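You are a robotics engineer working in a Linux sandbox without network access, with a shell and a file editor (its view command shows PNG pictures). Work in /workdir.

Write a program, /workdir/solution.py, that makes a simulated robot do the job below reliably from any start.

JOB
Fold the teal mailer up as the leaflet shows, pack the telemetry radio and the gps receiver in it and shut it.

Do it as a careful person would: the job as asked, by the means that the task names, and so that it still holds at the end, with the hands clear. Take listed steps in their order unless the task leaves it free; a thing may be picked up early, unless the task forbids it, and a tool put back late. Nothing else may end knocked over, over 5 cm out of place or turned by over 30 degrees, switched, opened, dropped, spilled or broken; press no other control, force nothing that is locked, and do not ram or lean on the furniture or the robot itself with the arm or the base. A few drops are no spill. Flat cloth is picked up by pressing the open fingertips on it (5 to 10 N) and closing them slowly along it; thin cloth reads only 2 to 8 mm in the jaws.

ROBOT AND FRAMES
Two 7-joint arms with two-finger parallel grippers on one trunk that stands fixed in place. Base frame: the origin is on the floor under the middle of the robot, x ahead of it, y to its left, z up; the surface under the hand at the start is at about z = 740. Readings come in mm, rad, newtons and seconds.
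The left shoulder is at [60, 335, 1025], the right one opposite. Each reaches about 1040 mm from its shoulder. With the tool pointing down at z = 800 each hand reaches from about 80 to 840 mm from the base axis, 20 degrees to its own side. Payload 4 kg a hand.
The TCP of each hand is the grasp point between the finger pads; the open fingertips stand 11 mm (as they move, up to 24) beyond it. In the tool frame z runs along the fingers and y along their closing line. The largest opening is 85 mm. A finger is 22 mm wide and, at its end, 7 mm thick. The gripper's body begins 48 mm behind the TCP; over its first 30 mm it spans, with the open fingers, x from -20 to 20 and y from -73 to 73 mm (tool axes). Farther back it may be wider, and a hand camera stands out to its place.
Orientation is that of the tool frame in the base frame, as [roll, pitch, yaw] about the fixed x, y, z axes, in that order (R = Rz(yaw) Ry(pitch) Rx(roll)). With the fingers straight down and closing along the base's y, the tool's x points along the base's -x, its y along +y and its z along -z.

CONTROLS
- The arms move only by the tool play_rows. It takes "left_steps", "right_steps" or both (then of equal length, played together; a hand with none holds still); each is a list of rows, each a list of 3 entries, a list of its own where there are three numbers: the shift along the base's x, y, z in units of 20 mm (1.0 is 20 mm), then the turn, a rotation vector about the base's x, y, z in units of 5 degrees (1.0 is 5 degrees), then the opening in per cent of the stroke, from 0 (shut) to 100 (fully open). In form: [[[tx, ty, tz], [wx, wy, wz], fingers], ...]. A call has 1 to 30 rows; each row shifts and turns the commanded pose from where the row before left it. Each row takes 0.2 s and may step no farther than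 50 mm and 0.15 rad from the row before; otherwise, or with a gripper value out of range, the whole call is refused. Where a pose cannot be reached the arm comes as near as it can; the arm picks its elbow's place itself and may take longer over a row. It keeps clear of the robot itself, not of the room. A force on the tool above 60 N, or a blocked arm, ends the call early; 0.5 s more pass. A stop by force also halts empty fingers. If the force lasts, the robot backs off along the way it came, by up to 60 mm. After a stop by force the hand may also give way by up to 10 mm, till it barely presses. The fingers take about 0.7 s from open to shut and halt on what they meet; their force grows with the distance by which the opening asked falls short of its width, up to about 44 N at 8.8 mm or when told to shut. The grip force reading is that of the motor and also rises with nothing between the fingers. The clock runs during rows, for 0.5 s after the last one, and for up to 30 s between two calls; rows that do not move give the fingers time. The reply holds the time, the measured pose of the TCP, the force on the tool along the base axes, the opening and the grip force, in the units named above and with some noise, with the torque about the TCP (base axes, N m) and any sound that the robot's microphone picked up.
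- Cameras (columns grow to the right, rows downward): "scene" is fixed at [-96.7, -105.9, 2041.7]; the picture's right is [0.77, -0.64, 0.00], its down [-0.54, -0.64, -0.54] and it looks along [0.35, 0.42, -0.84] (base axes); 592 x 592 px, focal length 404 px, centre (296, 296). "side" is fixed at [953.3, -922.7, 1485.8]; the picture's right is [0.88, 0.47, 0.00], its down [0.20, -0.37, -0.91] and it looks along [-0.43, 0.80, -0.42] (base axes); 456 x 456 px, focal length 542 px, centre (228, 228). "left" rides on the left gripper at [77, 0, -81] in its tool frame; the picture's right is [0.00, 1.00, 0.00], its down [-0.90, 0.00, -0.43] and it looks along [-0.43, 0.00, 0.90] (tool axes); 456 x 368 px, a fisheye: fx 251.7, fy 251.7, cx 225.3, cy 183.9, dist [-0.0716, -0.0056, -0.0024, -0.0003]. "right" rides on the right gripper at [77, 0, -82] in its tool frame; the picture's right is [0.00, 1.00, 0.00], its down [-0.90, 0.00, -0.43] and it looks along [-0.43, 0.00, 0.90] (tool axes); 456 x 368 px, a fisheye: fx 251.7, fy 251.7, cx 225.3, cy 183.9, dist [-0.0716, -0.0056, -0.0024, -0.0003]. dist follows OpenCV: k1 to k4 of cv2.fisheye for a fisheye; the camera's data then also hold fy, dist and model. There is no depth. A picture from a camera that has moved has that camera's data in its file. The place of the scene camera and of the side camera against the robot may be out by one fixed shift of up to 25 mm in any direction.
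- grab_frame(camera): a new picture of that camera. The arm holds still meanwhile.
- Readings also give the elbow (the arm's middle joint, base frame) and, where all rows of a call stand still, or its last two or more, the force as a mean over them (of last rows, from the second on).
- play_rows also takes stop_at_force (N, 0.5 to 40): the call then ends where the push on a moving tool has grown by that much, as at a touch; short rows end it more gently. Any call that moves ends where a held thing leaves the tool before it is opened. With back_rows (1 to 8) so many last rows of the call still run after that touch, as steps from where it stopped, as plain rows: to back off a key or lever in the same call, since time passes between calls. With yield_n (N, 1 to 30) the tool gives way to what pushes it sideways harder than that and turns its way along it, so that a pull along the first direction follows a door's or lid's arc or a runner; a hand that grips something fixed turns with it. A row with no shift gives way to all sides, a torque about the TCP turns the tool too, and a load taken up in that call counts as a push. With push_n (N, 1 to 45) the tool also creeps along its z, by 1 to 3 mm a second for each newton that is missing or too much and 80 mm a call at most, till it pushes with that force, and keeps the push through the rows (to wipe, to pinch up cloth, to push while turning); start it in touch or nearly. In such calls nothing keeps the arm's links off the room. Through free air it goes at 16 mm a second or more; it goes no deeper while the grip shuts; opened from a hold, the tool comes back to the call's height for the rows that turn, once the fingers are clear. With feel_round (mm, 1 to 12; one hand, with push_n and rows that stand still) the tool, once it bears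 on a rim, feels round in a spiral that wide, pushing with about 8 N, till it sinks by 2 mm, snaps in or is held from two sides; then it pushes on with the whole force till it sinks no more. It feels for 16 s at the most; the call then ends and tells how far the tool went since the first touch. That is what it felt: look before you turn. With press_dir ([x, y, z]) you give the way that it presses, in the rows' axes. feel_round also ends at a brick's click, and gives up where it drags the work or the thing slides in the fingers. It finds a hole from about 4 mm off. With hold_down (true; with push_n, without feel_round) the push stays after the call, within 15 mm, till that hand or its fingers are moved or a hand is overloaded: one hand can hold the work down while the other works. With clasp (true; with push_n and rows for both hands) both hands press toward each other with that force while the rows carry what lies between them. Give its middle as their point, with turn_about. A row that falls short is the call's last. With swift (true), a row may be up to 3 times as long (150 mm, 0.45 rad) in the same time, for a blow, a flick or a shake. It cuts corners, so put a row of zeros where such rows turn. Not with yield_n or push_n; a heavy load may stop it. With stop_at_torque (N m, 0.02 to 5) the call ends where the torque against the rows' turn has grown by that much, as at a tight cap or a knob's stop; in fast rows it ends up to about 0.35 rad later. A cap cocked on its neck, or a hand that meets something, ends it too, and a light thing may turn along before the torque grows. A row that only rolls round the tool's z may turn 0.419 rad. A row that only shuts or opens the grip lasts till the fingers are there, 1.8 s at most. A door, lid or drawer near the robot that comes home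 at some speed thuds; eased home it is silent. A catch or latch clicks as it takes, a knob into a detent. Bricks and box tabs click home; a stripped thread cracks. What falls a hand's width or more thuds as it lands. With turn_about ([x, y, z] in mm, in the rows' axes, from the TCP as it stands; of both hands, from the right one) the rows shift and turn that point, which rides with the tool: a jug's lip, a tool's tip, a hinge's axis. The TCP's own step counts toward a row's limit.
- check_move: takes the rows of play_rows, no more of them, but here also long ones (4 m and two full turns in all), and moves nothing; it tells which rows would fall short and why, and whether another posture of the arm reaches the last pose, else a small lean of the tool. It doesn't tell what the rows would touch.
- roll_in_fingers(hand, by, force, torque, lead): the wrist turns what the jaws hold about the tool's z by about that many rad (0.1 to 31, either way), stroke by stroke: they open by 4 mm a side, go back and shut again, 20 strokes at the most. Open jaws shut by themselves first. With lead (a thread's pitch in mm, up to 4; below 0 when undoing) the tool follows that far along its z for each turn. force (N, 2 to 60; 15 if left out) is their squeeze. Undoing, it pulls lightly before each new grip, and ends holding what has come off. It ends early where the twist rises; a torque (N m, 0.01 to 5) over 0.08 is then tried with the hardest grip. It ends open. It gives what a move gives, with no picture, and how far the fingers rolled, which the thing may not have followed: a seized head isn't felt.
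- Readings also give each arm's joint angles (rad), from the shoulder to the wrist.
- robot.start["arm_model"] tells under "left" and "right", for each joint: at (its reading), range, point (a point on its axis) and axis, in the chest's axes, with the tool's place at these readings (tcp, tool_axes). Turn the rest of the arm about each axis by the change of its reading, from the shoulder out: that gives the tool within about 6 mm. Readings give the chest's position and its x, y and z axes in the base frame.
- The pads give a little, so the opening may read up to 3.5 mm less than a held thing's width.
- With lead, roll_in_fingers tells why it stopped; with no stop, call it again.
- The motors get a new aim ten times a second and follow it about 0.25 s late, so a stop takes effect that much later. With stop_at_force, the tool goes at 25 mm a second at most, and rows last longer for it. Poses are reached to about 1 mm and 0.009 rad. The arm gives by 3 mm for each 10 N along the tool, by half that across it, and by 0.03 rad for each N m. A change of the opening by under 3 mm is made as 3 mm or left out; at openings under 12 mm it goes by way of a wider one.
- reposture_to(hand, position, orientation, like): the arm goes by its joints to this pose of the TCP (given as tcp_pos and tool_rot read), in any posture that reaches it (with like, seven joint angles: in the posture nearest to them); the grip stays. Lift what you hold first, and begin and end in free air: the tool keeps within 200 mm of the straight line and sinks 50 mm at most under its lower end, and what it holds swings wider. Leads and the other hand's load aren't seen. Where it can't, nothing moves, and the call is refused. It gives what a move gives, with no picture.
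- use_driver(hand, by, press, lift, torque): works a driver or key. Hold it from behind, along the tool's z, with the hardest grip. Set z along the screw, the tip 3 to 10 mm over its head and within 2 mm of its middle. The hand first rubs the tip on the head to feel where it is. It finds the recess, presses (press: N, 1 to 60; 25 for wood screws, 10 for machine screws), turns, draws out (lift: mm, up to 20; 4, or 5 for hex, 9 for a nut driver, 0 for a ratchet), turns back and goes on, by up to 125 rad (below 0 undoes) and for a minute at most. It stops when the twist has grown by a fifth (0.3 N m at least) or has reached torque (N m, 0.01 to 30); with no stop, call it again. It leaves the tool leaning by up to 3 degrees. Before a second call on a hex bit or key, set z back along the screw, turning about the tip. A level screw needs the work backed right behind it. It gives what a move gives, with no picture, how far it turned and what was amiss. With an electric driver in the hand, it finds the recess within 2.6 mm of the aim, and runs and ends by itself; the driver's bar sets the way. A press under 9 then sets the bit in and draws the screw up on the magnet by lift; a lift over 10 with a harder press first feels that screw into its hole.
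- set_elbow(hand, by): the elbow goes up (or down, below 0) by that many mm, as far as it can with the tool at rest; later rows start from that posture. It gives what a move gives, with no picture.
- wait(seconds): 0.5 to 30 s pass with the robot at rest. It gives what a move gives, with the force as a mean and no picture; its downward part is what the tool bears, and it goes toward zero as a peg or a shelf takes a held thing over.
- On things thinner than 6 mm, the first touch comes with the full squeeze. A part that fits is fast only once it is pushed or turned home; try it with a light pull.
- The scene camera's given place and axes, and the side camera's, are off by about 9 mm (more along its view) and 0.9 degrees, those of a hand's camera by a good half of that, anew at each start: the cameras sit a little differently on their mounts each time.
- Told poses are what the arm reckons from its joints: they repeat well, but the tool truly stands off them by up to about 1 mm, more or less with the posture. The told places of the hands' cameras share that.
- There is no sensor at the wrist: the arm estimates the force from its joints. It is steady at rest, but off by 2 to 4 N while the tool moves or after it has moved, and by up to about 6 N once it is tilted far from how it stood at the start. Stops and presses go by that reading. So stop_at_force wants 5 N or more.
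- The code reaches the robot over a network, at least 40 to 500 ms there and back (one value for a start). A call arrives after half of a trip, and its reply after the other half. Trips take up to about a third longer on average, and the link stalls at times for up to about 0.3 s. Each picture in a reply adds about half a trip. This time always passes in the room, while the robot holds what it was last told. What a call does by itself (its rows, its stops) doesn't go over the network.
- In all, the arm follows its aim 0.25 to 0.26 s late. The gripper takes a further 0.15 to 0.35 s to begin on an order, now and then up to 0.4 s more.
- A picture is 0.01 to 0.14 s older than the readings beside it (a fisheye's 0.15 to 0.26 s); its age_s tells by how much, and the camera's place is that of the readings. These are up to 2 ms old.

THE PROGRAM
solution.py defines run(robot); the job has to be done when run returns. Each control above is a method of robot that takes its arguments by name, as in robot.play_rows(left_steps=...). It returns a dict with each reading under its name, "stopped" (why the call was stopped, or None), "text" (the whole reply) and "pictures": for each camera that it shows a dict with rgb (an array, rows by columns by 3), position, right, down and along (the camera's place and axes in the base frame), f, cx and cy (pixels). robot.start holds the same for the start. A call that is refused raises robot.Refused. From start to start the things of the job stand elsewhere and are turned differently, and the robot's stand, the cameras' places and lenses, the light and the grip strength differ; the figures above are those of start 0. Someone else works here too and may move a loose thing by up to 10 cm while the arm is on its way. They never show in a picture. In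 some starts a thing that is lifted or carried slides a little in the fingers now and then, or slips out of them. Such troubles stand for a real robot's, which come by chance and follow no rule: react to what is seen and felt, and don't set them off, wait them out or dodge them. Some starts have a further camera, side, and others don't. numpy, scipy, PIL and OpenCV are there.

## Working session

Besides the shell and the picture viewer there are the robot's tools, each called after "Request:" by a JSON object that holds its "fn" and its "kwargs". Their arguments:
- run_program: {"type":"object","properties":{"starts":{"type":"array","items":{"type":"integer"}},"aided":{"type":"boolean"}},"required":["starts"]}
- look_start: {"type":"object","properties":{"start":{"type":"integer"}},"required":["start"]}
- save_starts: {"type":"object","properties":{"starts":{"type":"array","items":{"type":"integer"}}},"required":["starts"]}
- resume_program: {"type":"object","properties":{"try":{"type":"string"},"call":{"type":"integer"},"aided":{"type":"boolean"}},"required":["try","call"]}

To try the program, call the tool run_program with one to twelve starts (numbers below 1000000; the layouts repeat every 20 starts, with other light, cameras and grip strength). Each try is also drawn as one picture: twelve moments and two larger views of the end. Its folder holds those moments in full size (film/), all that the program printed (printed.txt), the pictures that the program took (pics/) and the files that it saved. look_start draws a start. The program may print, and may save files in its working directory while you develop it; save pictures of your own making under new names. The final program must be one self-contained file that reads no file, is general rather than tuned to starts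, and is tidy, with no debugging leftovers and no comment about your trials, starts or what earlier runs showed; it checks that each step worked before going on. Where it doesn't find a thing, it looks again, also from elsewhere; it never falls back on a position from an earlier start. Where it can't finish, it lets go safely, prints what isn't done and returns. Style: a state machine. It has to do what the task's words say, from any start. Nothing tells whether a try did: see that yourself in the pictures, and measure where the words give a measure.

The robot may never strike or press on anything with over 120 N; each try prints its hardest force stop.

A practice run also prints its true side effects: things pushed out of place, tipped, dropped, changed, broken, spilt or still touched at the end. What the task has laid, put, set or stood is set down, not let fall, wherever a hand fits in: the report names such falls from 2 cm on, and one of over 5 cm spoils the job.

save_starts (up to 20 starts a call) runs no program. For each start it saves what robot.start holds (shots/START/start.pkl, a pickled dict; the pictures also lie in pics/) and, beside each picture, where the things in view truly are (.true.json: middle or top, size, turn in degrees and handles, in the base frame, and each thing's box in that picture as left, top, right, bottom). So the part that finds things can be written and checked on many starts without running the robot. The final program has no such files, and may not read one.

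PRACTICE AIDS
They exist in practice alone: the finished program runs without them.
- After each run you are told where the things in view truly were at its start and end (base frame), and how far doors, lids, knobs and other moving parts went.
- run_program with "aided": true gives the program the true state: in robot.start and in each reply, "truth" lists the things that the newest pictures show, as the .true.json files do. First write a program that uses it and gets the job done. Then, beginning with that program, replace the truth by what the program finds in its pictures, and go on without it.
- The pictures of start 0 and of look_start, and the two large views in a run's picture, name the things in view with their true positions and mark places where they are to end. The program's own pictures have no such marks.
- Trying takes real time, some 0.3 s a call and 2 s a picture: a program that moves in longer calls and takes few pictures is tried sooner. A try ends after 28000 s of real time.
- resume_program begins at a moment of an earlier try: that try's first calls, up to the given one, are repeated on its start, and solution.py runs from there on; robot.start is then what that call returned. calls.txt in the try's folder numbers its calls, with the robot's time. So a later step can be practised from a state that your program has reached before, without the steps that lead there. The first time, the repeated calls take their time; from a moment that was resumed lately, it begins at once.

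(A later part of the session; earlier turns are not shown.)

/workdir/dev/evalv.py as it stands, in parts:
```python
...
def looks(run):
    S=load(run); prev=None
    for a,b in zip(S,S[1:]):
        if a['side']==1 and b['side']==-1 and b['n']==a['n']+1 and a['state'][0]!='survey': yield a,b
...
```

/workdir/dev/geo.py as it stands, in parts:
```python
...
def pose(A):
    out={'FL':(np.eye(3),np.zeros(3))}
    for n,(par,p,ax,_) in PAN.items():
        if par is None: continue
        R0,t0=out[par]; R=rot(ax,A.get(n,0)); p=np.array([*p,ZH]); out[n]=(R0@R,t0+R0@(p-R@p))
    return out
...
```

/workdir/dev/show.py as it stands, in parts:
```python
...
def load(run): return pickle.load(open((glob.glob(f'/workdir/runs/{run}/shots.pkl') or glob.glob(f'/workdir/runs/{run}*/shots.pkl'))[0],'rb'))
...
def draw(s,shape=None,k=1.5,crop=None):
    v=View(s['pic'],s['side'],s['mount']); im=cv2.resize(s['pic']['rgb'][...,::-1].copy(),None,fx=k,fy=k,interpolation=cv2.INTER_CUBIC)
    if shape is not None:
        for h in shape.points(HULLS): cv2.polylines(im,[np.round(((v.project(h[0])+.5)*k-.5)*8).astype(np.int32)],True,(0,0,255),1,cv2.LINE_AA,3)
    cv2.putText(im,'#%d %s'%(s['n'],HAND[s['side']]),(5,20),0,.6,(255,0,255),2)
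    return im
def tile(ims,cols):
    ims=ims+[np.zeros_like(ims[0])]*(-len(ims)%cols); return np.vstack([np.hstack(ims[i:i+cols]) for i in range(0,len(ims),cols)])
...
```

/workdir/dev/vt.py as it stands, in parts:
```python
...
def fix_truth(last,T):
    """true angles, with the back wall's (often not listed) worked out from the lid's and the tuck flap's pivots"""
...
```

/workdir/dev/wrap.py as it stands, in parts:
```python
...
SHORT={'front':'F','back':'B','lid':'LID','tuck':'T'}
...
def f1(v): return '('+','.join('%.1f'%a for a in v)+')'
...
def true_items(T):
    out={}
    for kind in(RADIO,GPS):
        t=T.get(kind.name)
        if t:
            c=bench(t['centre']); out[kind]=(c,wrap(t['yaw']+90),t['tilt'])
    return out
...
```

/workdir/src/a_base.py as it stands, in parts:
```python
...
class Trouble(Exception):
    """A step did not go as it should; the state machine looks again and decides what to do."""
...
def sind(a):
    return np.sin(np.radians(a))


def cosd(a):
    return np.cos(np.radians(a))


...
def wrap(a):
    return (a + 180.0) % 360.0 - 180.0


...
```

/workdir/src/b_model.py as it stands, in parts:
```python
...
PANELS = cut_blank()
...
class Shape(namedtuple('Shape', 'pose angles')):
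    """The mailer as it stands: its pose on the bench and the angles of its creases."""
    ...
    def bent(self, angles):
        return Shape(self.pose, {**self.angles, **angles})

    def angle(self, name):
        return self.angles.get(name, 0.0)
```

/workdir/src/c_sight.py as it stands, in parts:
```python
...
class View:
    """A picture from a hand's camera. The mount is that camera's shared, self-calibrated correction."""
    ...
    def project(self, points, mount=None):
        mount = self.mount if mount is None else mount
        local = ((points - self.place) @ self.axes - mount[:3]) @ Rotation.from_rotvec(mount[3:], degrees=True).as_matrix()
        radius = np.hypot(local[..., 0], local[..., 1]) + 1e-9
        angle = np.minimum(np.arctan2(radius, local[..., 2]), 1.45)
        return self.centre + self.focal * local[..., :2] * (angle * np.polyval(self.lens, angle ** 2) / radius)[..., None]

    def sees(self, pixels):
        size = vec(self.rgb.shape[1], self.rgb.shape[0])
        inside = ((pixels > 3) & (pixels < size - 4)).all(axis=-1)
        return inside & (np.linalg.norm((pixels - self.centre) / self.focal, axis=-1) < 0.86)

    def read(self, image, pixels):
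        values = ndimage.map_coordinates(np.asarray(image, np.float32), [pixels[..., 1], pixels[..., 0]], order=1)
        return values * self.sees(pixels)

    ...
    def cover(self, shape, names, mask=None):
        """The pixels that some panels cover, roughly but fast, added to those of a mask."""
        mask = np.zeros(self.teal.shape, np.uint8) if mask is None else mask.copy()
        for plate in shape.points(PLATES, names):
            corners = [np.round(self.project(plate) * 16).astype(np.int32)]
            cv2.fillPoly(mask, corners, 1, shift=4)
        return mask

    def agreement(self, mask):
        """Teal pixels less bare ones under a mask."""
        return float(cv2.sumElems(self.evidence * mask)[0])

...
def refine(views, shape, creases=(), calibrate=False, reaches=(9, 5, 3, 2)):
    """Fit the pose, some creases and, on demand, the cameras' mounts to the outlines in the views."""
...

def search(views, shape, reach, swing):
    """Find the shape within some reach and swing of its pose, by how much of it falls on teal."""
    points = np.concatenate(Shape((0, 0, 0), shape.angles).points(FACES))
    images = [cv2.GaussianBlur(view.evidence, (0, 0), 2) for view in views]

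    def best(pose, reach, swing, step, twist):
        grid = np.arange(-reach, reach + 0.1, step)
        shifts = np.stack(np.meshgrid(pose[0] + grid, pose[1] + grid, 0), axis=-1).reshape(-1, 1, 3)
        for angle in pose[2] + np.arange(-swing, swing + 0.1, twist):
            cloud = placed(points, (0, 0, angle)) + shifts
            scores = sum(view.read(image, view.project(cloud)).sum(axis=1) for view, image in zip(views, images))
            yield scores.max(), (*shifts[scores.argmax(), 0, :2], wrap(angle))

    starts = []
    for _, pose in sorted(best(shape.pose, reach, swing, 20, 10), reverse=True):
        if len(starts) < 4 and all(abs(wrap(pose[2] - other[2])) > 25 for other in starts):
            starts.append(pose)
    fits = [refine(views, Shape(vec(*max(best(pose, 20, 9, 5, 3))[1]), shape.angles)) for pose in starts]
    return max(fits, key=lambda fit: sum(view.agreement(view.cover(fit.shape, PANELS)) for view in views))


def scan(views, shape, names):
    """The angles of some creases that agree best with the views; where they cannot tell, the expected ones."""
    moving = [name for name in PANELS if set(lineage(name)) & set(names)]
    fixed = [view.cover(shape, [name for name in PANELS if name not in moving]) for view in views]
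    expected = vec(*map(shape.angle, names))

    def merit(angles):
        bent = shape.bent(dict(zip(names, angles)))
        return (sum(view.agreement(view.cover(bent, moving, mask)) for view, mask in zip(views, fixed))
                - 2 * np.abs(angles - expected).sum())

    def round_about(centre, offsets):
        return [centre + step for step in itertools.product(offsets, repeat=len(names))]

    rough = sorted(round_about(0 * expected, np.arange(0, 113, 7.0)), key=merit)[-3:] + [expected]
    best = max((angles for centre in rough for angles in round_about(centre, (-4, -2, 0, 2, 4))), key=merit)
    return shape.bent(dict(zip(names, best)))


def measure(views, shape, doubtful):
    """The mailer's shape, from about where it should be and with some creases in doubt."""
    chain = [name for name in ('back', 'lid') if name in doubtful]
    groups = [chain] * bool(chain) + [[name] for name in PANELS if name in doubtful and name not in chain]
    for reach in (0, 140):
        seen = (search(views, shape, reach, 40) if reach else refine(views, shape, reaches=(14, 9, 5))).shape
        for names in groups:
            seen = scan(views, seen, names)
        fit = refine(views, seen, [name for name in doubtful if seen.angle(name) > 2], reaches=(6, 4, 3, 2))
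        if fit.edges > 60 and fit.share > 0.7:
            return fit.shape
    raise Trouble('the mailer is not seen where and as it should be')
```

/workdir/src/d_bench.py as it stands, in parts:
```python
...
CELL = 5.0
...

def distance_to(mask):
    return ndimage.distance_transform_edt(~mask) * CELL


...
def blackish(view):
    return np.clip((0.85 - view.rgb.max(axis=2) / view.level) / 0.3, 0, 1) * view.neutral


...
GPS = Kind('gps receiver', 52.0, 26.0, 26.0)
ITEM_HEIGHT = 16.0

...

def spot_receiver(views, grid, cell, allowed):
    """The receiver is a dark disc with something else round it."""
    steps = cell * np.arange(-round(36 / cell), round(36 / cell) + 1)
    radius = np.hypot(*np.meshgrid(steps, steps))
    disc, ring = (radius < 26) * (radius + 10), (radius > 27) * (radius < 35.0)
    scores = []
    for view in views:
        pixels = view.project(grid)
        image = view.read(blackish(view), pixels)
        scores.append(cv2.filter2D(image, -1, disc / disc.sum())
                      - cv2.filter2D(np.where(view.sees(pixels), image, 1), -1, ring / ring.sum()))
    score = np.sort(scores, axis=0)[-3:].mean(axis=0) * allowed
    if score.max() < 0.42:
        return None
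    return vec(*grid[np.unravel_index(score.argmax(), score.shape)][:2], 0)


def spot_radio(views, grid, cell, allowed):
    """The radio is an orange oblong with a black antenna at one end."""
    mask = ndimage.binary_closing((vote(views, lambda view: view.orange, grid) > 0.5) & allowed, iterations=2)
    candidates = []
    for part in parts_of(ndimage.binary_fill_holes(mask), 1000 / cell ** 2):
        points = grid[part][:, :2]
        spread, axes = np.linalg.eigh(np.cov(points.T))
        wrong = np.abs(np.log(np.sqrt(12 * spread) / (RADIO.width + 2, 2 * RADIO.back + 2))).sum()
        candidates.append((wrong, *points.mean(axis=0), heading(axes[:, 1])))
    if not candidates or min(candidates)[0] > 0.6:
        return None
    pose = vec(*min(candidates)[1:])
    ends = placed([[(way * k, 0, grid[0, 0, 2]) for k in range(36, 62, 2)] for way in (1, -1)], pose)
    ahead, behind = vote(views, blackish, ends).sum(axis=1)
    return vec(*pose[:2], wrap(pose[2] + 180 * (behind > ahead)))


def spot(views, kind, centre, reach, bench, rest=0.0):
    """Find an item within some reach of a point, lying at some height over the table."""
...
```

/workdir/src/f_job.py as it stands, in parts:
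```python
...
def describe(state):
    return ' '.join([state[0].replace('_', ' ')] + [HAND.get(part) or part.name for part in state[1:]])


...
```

View /workdir/v/a.png

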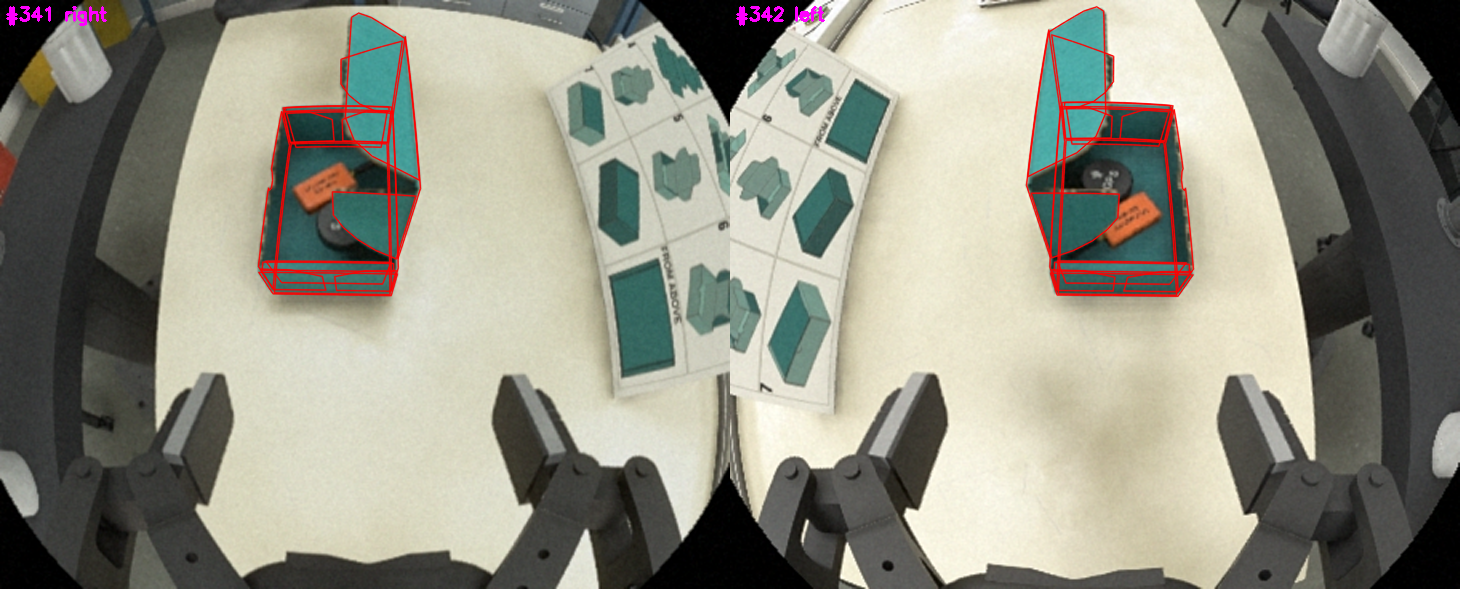

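```bash
cd /workdir && cat > v/t2.py <<'E'
import sys; sys.path.insert(0,'/workdir/dev')
from evalv import *
for run in sys.argv[1:]:
    out=[]
    for a,b in looks(run):
        p,A,fresh=fix_truth({**a['truth'],**b['truth']},b['T'])
        if A.get(('top',-1),0)>40: out.append('%s:L%d/%d R%d/%d'%(a['state'][0][:8],A[('top',-1)],A[('inner',-1)],A.get(('top',1),0),A.get(('inner',1),0)))
    print(run,' | '.join(out[:10]))
S=load(sys.argv[1]); T=S[-1]['T']
for k in('teal mailer left wall top','teal mailer lid','teal mailer'): print(T[k])
print(list(T))
E
python3 v/t2.py 036_start2 036_start4 036_start5 036_start9; ./lf 036_start2 'roll wall left' 'pack tel' 120 | grep -vE "#2[0-9][0-9] [lr]\(-?2[23]"; ./lf 036_start2 'shut lid' final 140
```

```text
036_start2 roll_wal:L80/98 R0/19 | fold_ear:L78/100 R0/19 | roll_wal:L77/101 R84/95 | pack:L77/101 R84/95 | pack:L77/101 R84/95 | fold_fir:L77/102 R84/95 | fold_win:L77/102 R84/95 | shut_lid:L77/102 R84/95
036_start4 roll_wal:L79/99 R0/18 | fold_ear:L78/101 R0/18 | roll_wal:L76/102 R85/93 | pack:L76/102 R85/93 | pack:L76/102 R85/93 | check:L76/102 R85/93 | check:L76/102 R85/93 | fold_fir:L76/102 R85/93 | fold_win:L84/94 R85/94 | check:L84/94 R85/94
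036_start5 roll_wal:L85/93 R0/18 | fold_ear:L84/95 R0/18 | roll_wal:L82/96 R88/90 | pack:L82/96 R88/90 | pack:L82/96 R88/90 | fold_fir:L82/96 R88/90 | fold_win:L82/96 R88/90 | check:L82/96 R88/90 | check:L82/97 R88/90 | slide:L80/98 R88/91
036_start9 roll_wal:L85/93 R0/22 | fold_ear:L84/95 R0/22 | roll_wal:L82/96 R86/92 | pack:L82/96 R86/92 | pack:L82/96 R86/92 | fold_fir:L82/96 R86/92 | fold_win:L82/96 R86/92 | fold_win:L82/96 R86/92 | shut_lid:L82/96 R86/92
{'name': 'teal mailer left wall top', 'centre': [485.0, 182.0, 801.0], 'moves': 'turns', 'axis': [1.0, 0.1, 0.0], 'pivot': [485.0, 185.0, 801.0], 'now': 77.0, 'shut_open': [90.0, 0.0]}
{'name': 'teal mailer lid', 'centre': [495.0, 97.0, 805.0], 'moves': 'turns', 'axis': [0.1, -1.0, 0.0], 'pivot': [547.0, 102.0, 800.0], 'now': 85.0, 'shut_open': [90.0, 0.0]}
{'name': 'teal mailer', 'centre': [494.0, 97.0, 741.0], 'size': [176.0, 108.0, 3.0], 'yaw': -84.0, 'tilt': 0, 'foot_top_z': [740.0, 743.0]}
['teal mailer', 'telemetry radio', 'teal mailer inside', 'gps receiver', 'teal mailer left inner wall', 'teal mailer left wall top', 'teal mailer left outer wall', 'teal mailer left back ear', 'teal mailer left front ear', 'teal mailer left lid wing', 'teal mailer back wall', 'teal mailer front wall', 'teal mailer lid', 'teal mailer right front ear', 'leaflet', 'teal mailer tuck flap', 'teal mailer right inner wall', 'teal mailer right wall top', 'teal mailer right outer wall', 'teal mailer right back ear', 'teal mailer right lid wing']
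#190 380s roll wall left 
    #191 r(55,-9,66) F(1,1,4) w0 LI=22 LBE=93 LFE=95 B=83 RI=19 RW=-7 |0,-1,0
    #196 l(-230,0,129) F(0,-1,3) w0  |0,0,0
    #197 l(-220,-1,8) F(1,0,2) w0  |0,0,0
    #198 l(-167,0,73) F(0,-2,1) w0 LI=39 LT=8 LO=28 |0,0,0
    #199 l(-71,0,60) F(0,0,2) w68 LI=44 LT=11 LO=91 LBE=97 |-1,0,0
    #200 l(-81,0,29) F(0,-2,10) w17 LI=127 LT=35 LBE=90 LFE=89 |-1,0,0
    #201 l(-85,1,26) F(0,1,11) w9 LI=121 LT=58 |-1,0,0
    #202 l(-84,-1,23) F(1,0,3) w16 LT=52 |-1,0,0
    #203 l(-84,25,32) F(3,0,3) w16 LT=47 |-2,2,0
    #204 l(-83,24,17) F(2,-2,33) w17 LI=104 LT=67 |-2,2,0
    #205 l(-87,25,17) F(-2,-6,34) w9 LI=109 LT=71 |-2,2,-1
    #206 l(-85,25,16) F(-2,-4,30) w16 LI=99 LT=79 |-2,2,-1 heard: click, click
    #207 l(-84,5,95) F(2,2,3) w30 B=87 F=87 |-2,2,-1
  look pose(-92.1,505.4,6.1) err(0.2,0.8,-0.1) F=88/87? B=89/87 LID=-1/1 LO=90/89 cpu0.7
#211 431s fold ears right 
  look pose(-91.3,504.2,6.1) err(0.3,0.1,0.1) F=90/89? B=90/88 RFE=96/96? RBE=92/94 LT=90/78 LI=90/100 cpu0.3
#229 474s roll wall right 
    #230 l(-84,-15,100) F(0,1,1) w30 RFE=96 RBE=94 |0,0,0
    #231 l(-85,-4,32) F(0,-2,14) w9  |0,0,0
    #234 r(167,0,73) F(2,2,2) w0 RI=45 RT=13 RO=18 |-1,0,0
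    #235 r(71,0,60) F(0,3,5) w68 RO=90 |0,0,0
    #236 r(79,2,31) F(-1,-2,10) w18 RFE=90 RI=136 RT=21 RBE=90 |-1,0,0
    #237 r(84,2,28) F(1,0,11) w9 RI=122 RT=57 |-1,0,0
    #238 r(84,1,22) F(-1,0,4) w16 RT=48 |1,0,0
    #239 r(84,25,31) F(0,-3,3) w16 RI=126 RT=43 |2,0,0
    #240 r(83,25,17) F(2,-6,28) w16 LI=101 RI=98 RT=73 |1,0,0
    #241 r(86,26,17) F(4,-6,26) w9 RI=109 RT=70 |1,0,0
    #242 r(84,26,16) F(3,-3,24) w16 RI=95 RT=85 |1,0,0 heard: click, click
    #243 r(85,6,96) F(0,0,0) w30  |0,-1,0
  look pose(-92.1,502.1,5.8) err(-0.2,-0.3,0.1) F=90/89? B=92/89 LID=-4/0 RO=90/89 LT=90/77 LI=90/101 cpu0.7
#247 518s pack telemetry radio 
#319 660s shut lid 
    #320 r(90,-33,129) F(-2,1,2) w0 LT=77 LW=100 B=90 T=56 RW=103 |-1,-3,0
    #325 l(-31,61,225) F(0,1,1) w60  |-1,-2,0
    #326 l(-29,60,196) F(0,-1,1) w60  |-1,-2,0
    #327 l(-29,39,171) F(0,0,4) w50 LID=4 T=80 |-1,-2,0
    #328 l(-29,22,143) F(0,-1,10) w36 LID=12 T=115 |-1,-2,0
    #329 l(-29,-5,118) F(-1,-3,6) w39 LID=38 |-1,-1,0
    #330 l(-29,-19,88) F(1,-3,9) w44 LID=58 |-2,0,-1
    #331 l(-29,-20,73) F(1,-1,7) w49 LID=69 T=112 |-2,1,-1
    #333 r(175,-15,111) F(0,0,2) w0  |-2,3,-1
    #335 l(-29,-36,78) F(1,1,3) w43 T=109 |-3,-10,0 stopped in row 4 (left hand): the held thing left the tool
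    #336 l(-30,-37,79) F(2,-1,4) w43 T=107 |-3,-10,0
    #337 l(-30,-45,67) F(-1,-1,20) w44 F=90 LID=81 T=97 |-4,-13,1
    #338 l(-30,-46,64) F(-2,-6,32) w47 LID=84 T=100 |-4,-12,0
    #339  |-4,-12,0
    #340 l(-30,-46,120) F(1,2,2) w42 T=94 |-4,-12,0 stopped in row 2 (left hand): the held thing left the tool
    #341 l(-30,-46,131) F(1,1,3) w43  |-4,-12,0
  look pose(-96.8,494.6,5.6) err(-0.1,0.9,0.1) LID=86/85? RW=92/103 LT=90/77 LI=90/102 cpu0.2
#344 705s END 
final 705s B=90 F=90 LBE=89 LFE=89 LI=102 LID=85 LO=89 LT=77 LW=100 RBE=89 RFE=89 RI=95 RO=89 RT=84 RW=103 T=94
```

```bash
cd /workdir && ./lf 036_start4 'pack tel' '#36[0-9] ' 200; K=2 python3 dev/show.py 036_start4 298 299; grep -h packed runs/03[346]*/log.txt | grep -E "gps\([-0-9,]*\) in" | sed 's/err[^ ]* z[0-9]* t[0-9]*//g'
```

```text
#265 617s pack telemetry radio 
  picked cam28 lean12 w31.8 gps(310,715,0) err(0,2,0) z8 t0 tel(-350,697,29) err(1,0,0) z8 t0
  look pose(-2.0,520.6,-5.7) err(2.2,1.9,-0.1) LT=90/76 LI=90/102 cpu0.1
  packed gps(310,715,0) err(0,2,0) z8 t0 tel(-32,536,-58) in(-31,13,-53) err(1,1,4) z11 t0
#278 644s pack gps receiver 
  picked cam-135 lean19 w51.1 gps(316,719,0) err(6,7,0) z8 t0 tel(-32,536,-58) in(-31,13,-53) err(1,1,4) z11 t0
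  look pose(-2.3,520.5,-5.6) err(1.9,1.7,-0.0) LT=90/76 LI=90/102 cpu0.2
  packed gps(23,526,0) in(24,8,6) err(3,1,0) z11 t0 tel(-32,536,-58) in(-31,13,-53) err(1,1,4) z11 t0
#291 670s fold first wing 
    #294 r(33,-28,18) F(1,-1,0) w0  stopped in row 1 (right hand): touch
  TROUBLE Trouble('something lies under the fingertips')
  look pose(-2.2,520.3,-5.6) err(2.0,1.5,-0.0) LT=90/76 LI=90/102 LW=0/0 cpu0.2
#299 686s fold first wing 
    #302 r(33,-27,17) F(1,1,-1) w0  stopped in row 1 (right hand): touch
  TROUBLE Trouble('something lies under the fingertips')
  look pose(-2.6,520.2,-5.6) err(1.6,1.5,-0.0) LT=90/76 LI=90/102 LW=0/0 cpu0.2
#307 702s fold first wing 
  look pose(-1.7,521.1,-5.7) err(1.5,2.1,0.1) LT=90/76 LI=90/102 LW=104/103 cpu0.2
#323 745s fold wing and tuck 
  look pose(-1.7,521.1,-5.7) err(4.6,0.2,0.8) LID=0/-1 T=19/55 RW=0/103 cpu0.8
  TROUBLE Trouble('the mailer is not seen where and as it should be')
  look pose(-4.7,521.5,-6.5) err(1.6,0.6,-0.0) LID=-2/-1 T=55/55 RW=-4/103 cpu0.3
#355 810s fold wing and tuck 
    #358 l(34,-21,32) F(-1,-1,7) w0  stopped in row 1 (left hand): touch
  TROUBLE Trouble('something lies under the fingertips')
  look pose(-6.0,542.9,-16.8) err(2.1,0.3,-0.1) LID=6/7 T=65/65 RW=-4/103 cpu0.8
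#363 827s slide (0,505,0)
  packed tel(-20,488,122) in(-17,-20,125)  gps(25,516,0) in(26,10,3) 
  packed gps(-70,515,0) in(23,11,-6)  tel(-122,510,-47) in(-29,11,-53) 
  packed gps(23,526,0) in(24,8,6)  tel(-32,536,-58) in(-31,13,-53) 
  packed tel(-23,495,121) in(-19,-10,124)  gps(20,511,0) in(24,9,3) 
  packed gps(30,520,0) in(30,20,3)  tel(-31,516,-56) in(-31,12,-53) 
```

View /workdir/v/a.png

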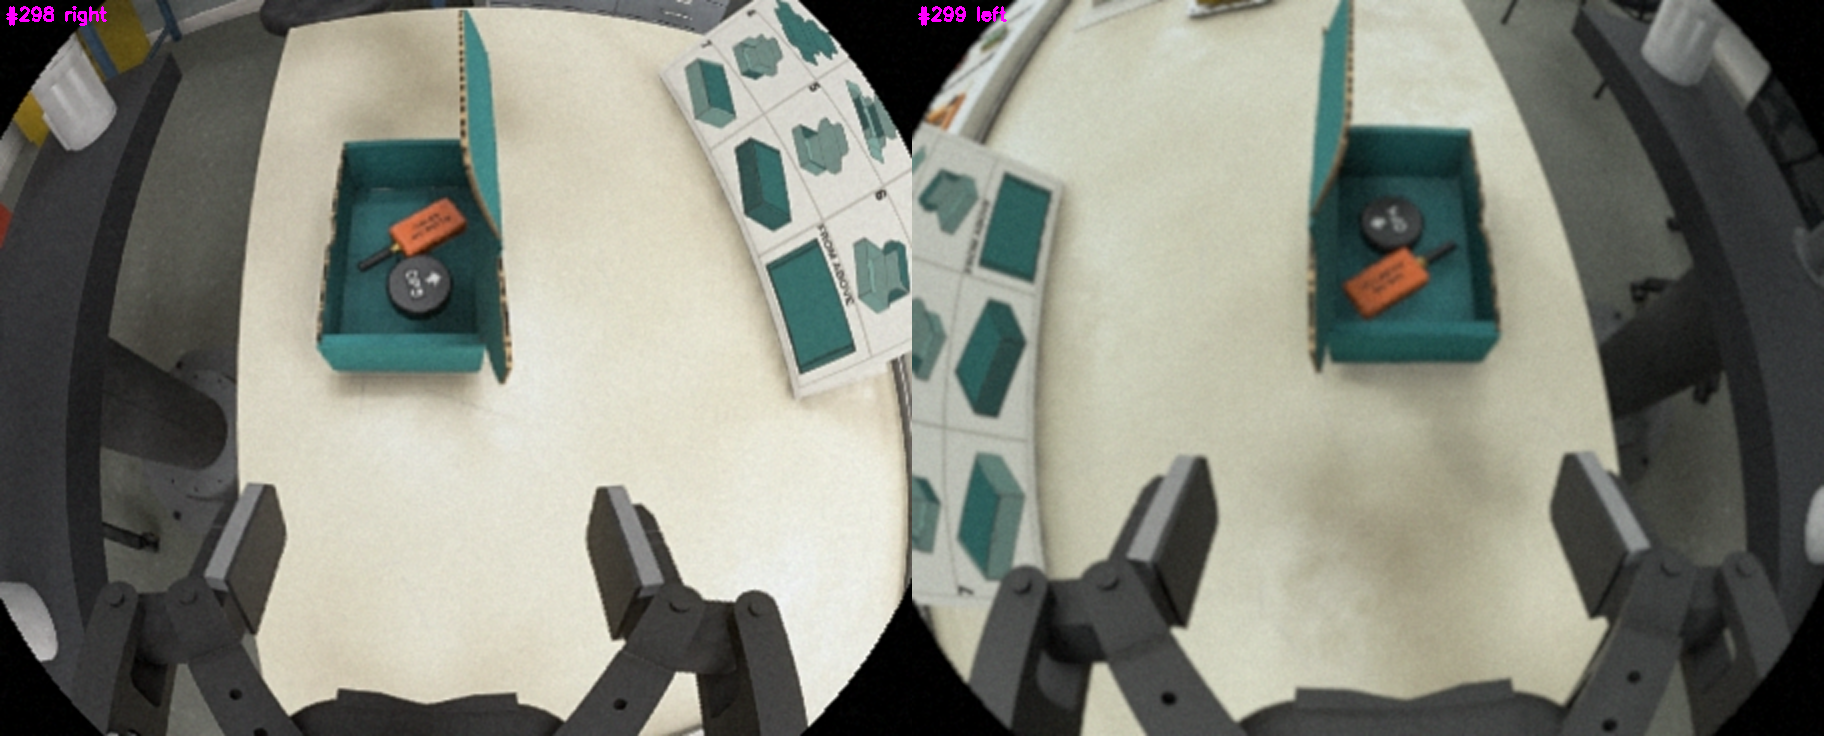

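```bash
cd /workdir && cat > v/t3.py <<'E'
import sys; sys.path.insert(0,'/workdir/dev')
from show import *
ims=[]
for f in sorted(glob.glob('/workdir/runs/03*/shots.pkl')+glob.glob('/workdir/runs/02[89]*/shots.pkl')):
    run=os.path.basename(os.path.dirname(f)); S=load(run)
    for s in S:
        if s['state'][0] in('pack','park') and s['way'].tip[2]<100 and s['state'][1]==GPS:
            T=true_items(s['truth'])
            if GPS not in T: continue
            v=View(s['pic'],s['side'],s['mount']); c=T[GPS][0]
            class B: inland=np.ones(GRID.shape[:2])
            it=spot([v],GPS,c[:2]+(3,-2),140,B)
            print(run,s['n'],None if it is None else it.pose[:2]-c[:2],c)
            im=draw(s,None,1.0)
            for z in(0,16):
                P=np.array([(c[0]+26*cosd(a),c[1]+26*sind(a),z) for a in range(0,360,15)]); cv2.polylines(im,[np.round(v.project(P)*8).astype(np.int32)],True,(0,0,255),1,cv2.LINE_AA,3)
            ims.append(im)
cv2.imwrite('v/a.png',tile(ims[-6:],3))
E
python3 v/t3.py
```

```text
033_start5 239 [2. 5.] [283. 495.   8.]
034_start0 41 [0. 3.] [260. 362.   8.]
034_start4 28 [1. 3.] [132. 646.   8.]
034_start9 269 [-3. -4.] [284. 533.   8.]
036_start2 263 [1. 4.] [212. 807.   8.]
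036_start2 265 [1. 4.] [212. 807.   8.]
036_start4 28 [0. 2.] [132. 646.   8.]
036_start4 281 [6. 6.] [310. 713.   8.]
036_start5 288 [2. 5.] [283. 495.   8.]
036_start9 268 [-2. -4.] [284. 533.   8.]
```

View /workdir/v/a.png

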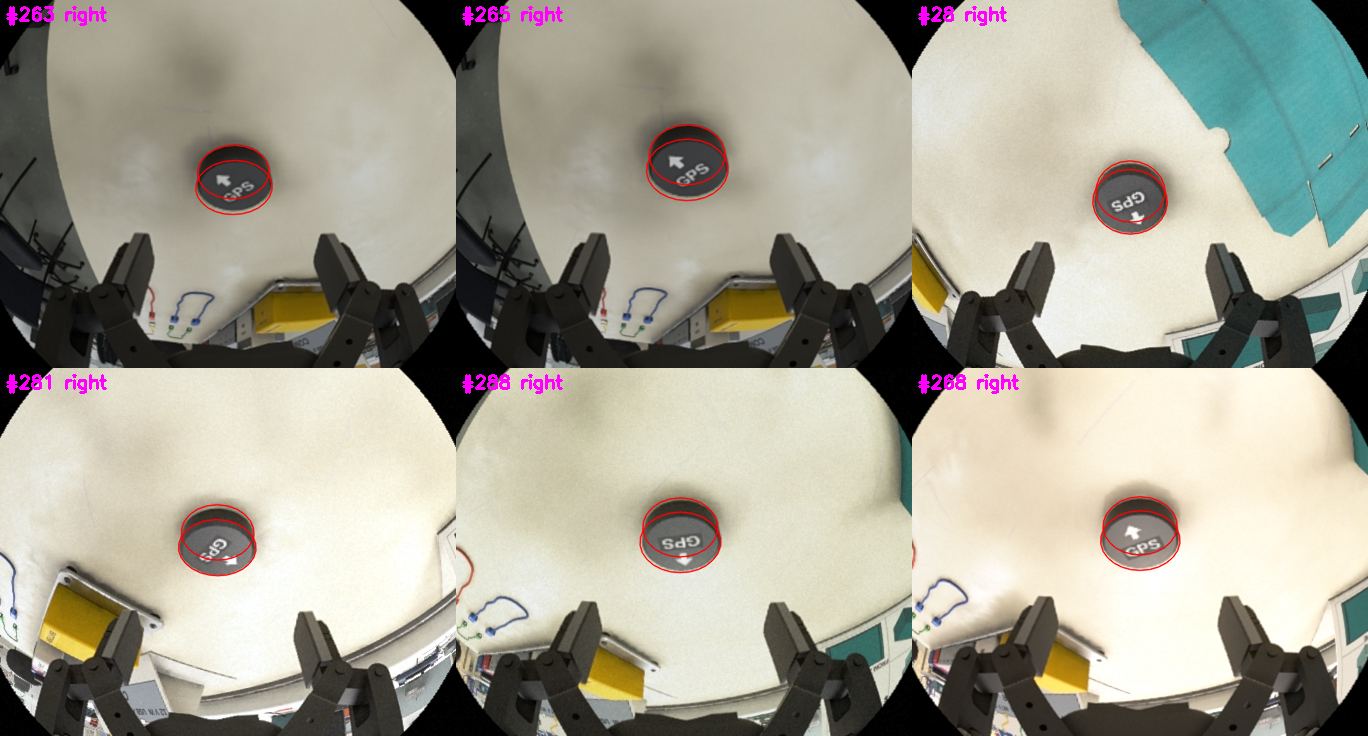

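```bash
cd /workdir && python3 - <<'E'
import re
p='src/d_bench.py'; s=open(p).read()
old=s[s.index("def spot_receiver"):s.index("def spot_radio")]
new='''def spot_receiver(views, grid, cell, allowed):
    """The receiver is a dark disc with something else round it."""
    steps = cell * np.arange(-round(36 / cell), round(36 / cell) + 1)
    radius = np.hypot(*np.meshgrid(steps, steps))
    disc, ring = (radius < 26) * (radius + 10), (radius > 27) * (radius < 35.0)
    images, scores = [], []
    for view in views:
        pixels = view.project(grid)
        images.append(view.read(blackish(view), pixels))
        scores.append(cv2.filter2D(images[-1], -1, disc / disc.sum())
                      - cv2.filter2D(np.where(view.sees(pixels), images[-1], 1), -1, ring / ring.sum()))
    score = np.sort(scores, axis=0)[-3:].mean(axis=0) * allowed
    if score.max() < 0.42:
        return None
    peak = np.unravel_index(score.argmax(), score.shape)
    best = np.argsort([image[peak] for image in scores])[-3:]
    span = np.linalg.norm(grid - grid[peak], axis=-1)
    blob = (np.mean([images[k] for k in best], axis=0) > 0.5) & (span < 42) | (span < 18)
    blob = distance_to(distance_to(~ndimage.binary_fill_holes(blob), cell) > 12, cell) < 12
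    return vec(*grid[blob][:, :2].mean(axis=0), 0)


'''
s=s.replace(old,new)
s=s.replace('''def distance_to(mask):
    return ndimage.distance_transform_edt(~mask) * CELL''','''def distance_to(mask, cell=CELL):
    return ndimage.distance_transform_edt(~mask) * cell''')
s=s.replace("ITEM_HEIGHT = 16.0","ITEM_HEIGHT = 15.0")
open(p,'w').write(s)
p='src/c_sight.py'; s=open(p).read()
old=s[s.index("def measure"):]
new='''def measure(views, shape, doubtful):
    """The mailer's shape, from about where it should be and with some creases in doubt."""
    chain = [name for name in ('back', 'lid') if name in doubtful]
    groups = [chain] * bool(chain) + [[name] for name in PANELS if name in doubtful and name not in chain]

    def fitted(seen, reaches):
        return refine(views, seen, [name for name in doubtful if name in chain or seen.angle(name) > 2], reaches=reaches)

    def scanned(fit):
        seen = Shape(fit.shape.pose, shape.angles)
        for names in groups:
            seen = scan(views, seen, names)
        return fitted(seen, (6, 4, 3, 2))

    for reach in (0, 140):
        fits = [search(views, shape, reach, 40) if reach else fitted(shape, (14, 9, 5, 3, 2))]
        for _ in range(2):
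            fits.append(scanned(fits[-1]))
        fit = max(fits, key=lambda fit: merit(views, fit))
        if fit.edges > 60 and fit.share > 0.75:
            return fit.shape
    raise Trouble('the mailer is not seen where and as it should be')
'''
s=s.replace(old,new)
s=s.replace('''def search(views''','''def merit(views, fit):
    """How well a fit covers the teal, keeps off the bare table and lies on the edges between them."""
    return sum(view.agreement(view.cover(fit.shape, PANELS)) for view in views) + 3 * fit.edges


def search(views''')
s=s.replace("return max(fits, key=lambda fit: sum(view.agreement(view.cover(fit.shape, PANELS)) for view in views))","return max(fits, key=lambda fit: merit(views, fit))")
s=s.replace("    def merit(angles):","    def score(angles):").replace("key=merit)","key=score)")
open(p,'w').write(s)
E
python3 v/t3.py
cat > dev/evalv.py <<'E'
"""evalv.py runs...: re-measure all looks. P=1 perturbs the pose; U=1 starts from the unworked angles (as check does)"""
import sys; sys.path.insert(0,'/workdir/dev')
from show import *
def looks(run):
    S=load(run); prev=None
    for a,b in zip(S,S[1:]):
        if a['side']==1 and b['side']==-1 and b['n']==a['n']+1 and a['state'][0]!='survey': yield a,b
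def one(args):
    run,a,b=args
    p,A,fresh=fix_truth({**a['truth'],**b['truth']},b['T'])
    if p is None: return ''
    V=[View(s['pic'],s['side'],s['mount']) for s in(a,b)]
    w=dict(a['worked']); sh=a['shape']
    base={k:(A[k] if k in A and abs(A[k]-sh.angle(k))>14 and k not in w else sh.angle(k)) for k in set(sh.angles)}
    pose=sh.pose if np.abs(sh.pose-p).max()<60 else p
    if PERT: pose=p+np.random.RandomState(a['n']).uniform(-1,1,3)*(1,1,.4)*PERT
    sh=Shape(pose,base).bent({} if UN else w); doubt=list(w)
    if sh.angle('back')>10: doubt+=[k for k in('back','lid') if k not in doubt]
    t=time.time()
    try: m=measure(V,sh,doubt)
    except Trouble: return f'{run} #{a["n"]} {describe(a["state"])} FAIL'
    e=(*(m.pose-p)[:2],wrap(m.pose[2]-p[2])); bad=[k for k in doubt if k in A and abs(m.angle(k)-A[k])>TH]
    if bad or max(map(abs,e))>PE or ALL: return f'{run} #{a["n"]} {describe(a["state"])} err{f1(e)} '+' '.join('%s=%d/%d%s'%(SHORT[k],m.angle(k),A.get(k,-99),'' if k in fresh else '?') for k in (doubt if ALL else bad))+' %.1fs'%(time.time()-t)
    return ''
TH=float(os.environ.get('TH',6)); PE=float(os.environ.get('PE',2.2)); ALL=os.environ.get('ALL'); PERT=float(os.environ.get('P',0)); UN=os.environ.get('U')
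if __name__=='__main__':
    from multiprocessing import Pool
    cv2.setNumThreads(1)
    jobs=[(os.path.basename(os.path.dirname(f)),a,b) for r in sys.argv[1:] for f in sorted(glob.glob(f'/workdir/runs/{r}*/shots.pkl')) for a,b in looks(os.path.basename(os.path.dirname(f)))]
    with Pool(2) as P: out=P.map(one,jobs)
    print('\n'.join(filter(None,out))); print(len(jobs),'looks')
E
time python3 dev/evalv.py 033 034 036; echo; P=15 python3 dev/evalv.py 036; echo; U=1 python3 dev/evalv.py 036
```

```text
033_start5 239 [-1.   0.6] [283. 495.   8.]
034_start0 41 [0.2 0.7] [260. 362.   8.]
034_start4 28 [0.1 2.1] [132. 646.   8.]
034_start9 269 [-1.5 -2.6] [284. 533.   8.]
036_start2 263 [ 0.  -2.9] [212. 807.   8.]
036_start2 265 [ 0.1 -3. ] [212. 807.   8.]
036_start4 28 [-0.2  1.9] [132. 646.   8.]
036_start4 281 [1.9 1.1] [310. 713.   8.]
036_start5 288 [-0.6  0.5] [283. 495.   8.]
036_start9 268 [-0.9 -2.8] [284. 533.   8.]
033_start5 #76 slide err(0.0,-0.2,0.0) LID=9/3 1.1s
034_start0 #146 bend inner right err(-0.1,0.8,0.2) LID=11/5 1.2s
034_start0 #160 bend inner left err(0.3,0.7,0.1) LID=12/5 1.2s
034_start0 #181 fold ears left err(0.3,0.7,0.1) LID=11/5 1.4s
034_start2 #122 raise front err(-0.7,0.1,0.1) F=40/3? 1.3s
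034_start2 #221 fold ears left err(-0.3,0.7,0.2) LBE=90/73 1.4s
034_start9 #97 raise front err(0.3,0.2,0.0) LID=10/3 1.3s
036_start9 #96 raise front err(-0.3,-0.8,-0.0) F=-4/2? 1.2s
200 looks

036_start9 #96 raise front err(-0.3,-0.8,-0.0) F=-4/2? 1.3s
122 looks

036_start2 #169 fold ears left err(-0.2,0.6,0.2) LBE=59/93 LFE=74/95 1.5s
036_start2 #228 fold ears right err(0.0,-0.0,0.1) RBE=19/94 RFE=33/96? 1.5s
036_start2 #318 fold wing and tuck err(0.0,0.2,-0.1) RW=0/103 1.3s
036_start4 #187 fold ears left err(1.0,0.5,0.1) LBE=66/92 LFE=63/97 1.4s
036_start4 #246 fold ears right err(1.0,0.3,0.1) RBE=0/93 RFE=37/95? 1.4s
036_start4 #351 fold wing and tuck err(1.7,0.5,-0.0) RW=0/103 1.4s
036_start4 #354 check err(1.6,0.6,-0.0) RW=0/103 1.4s
036_start4 #362 check err(2.1,0.3,-0.1) RW=-6/103 1.4s
036_start4 #377 check err(1.8,0.2,0.0) RW=2/103 1.4s
036_start5 #185 fold ears left err(0.2,0.2,0.1) LBE=72/91 1.6s
036_start5 #253 fold ears right err(0.4,-0.2,0.0) RBE=18/94 RFE=31/96? 1.5s
036_start5 #341 fold wing and tuck err(0.4,0.1,-0.1) RW=0/103 1.4s
036_start5 #344 check err(0.7,-0.0,-0.1) RW=0/103 1.4s
036_start5 #352 check err(0.8,-0.3,-0.0) RW=18/103 1.4s
036_start5 #367 check err(0.1,-0.5,0.1) RW=25/103 1.4s
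036_start9 #165 fold ears left err(0.5,-0.3,0.1) LBE=63/92 1.5s
036_start9 #233 fold ears right err(0.2,-0.4,-0.0) B=94/88 RBE=0/93 RFE=32/96? LID=-7/1 1.5s
036_start9 #322 fold wing and tuck err(0.3,-0.5,-0.0) RW=0/103 1.4s
036_start9 #374 shut lid err(0.4,-0.5,-0.1) LID=83/90? 1.2s
122 looks
real	1m50.111s
user	3m37.238s
sys	0m0.474s
```

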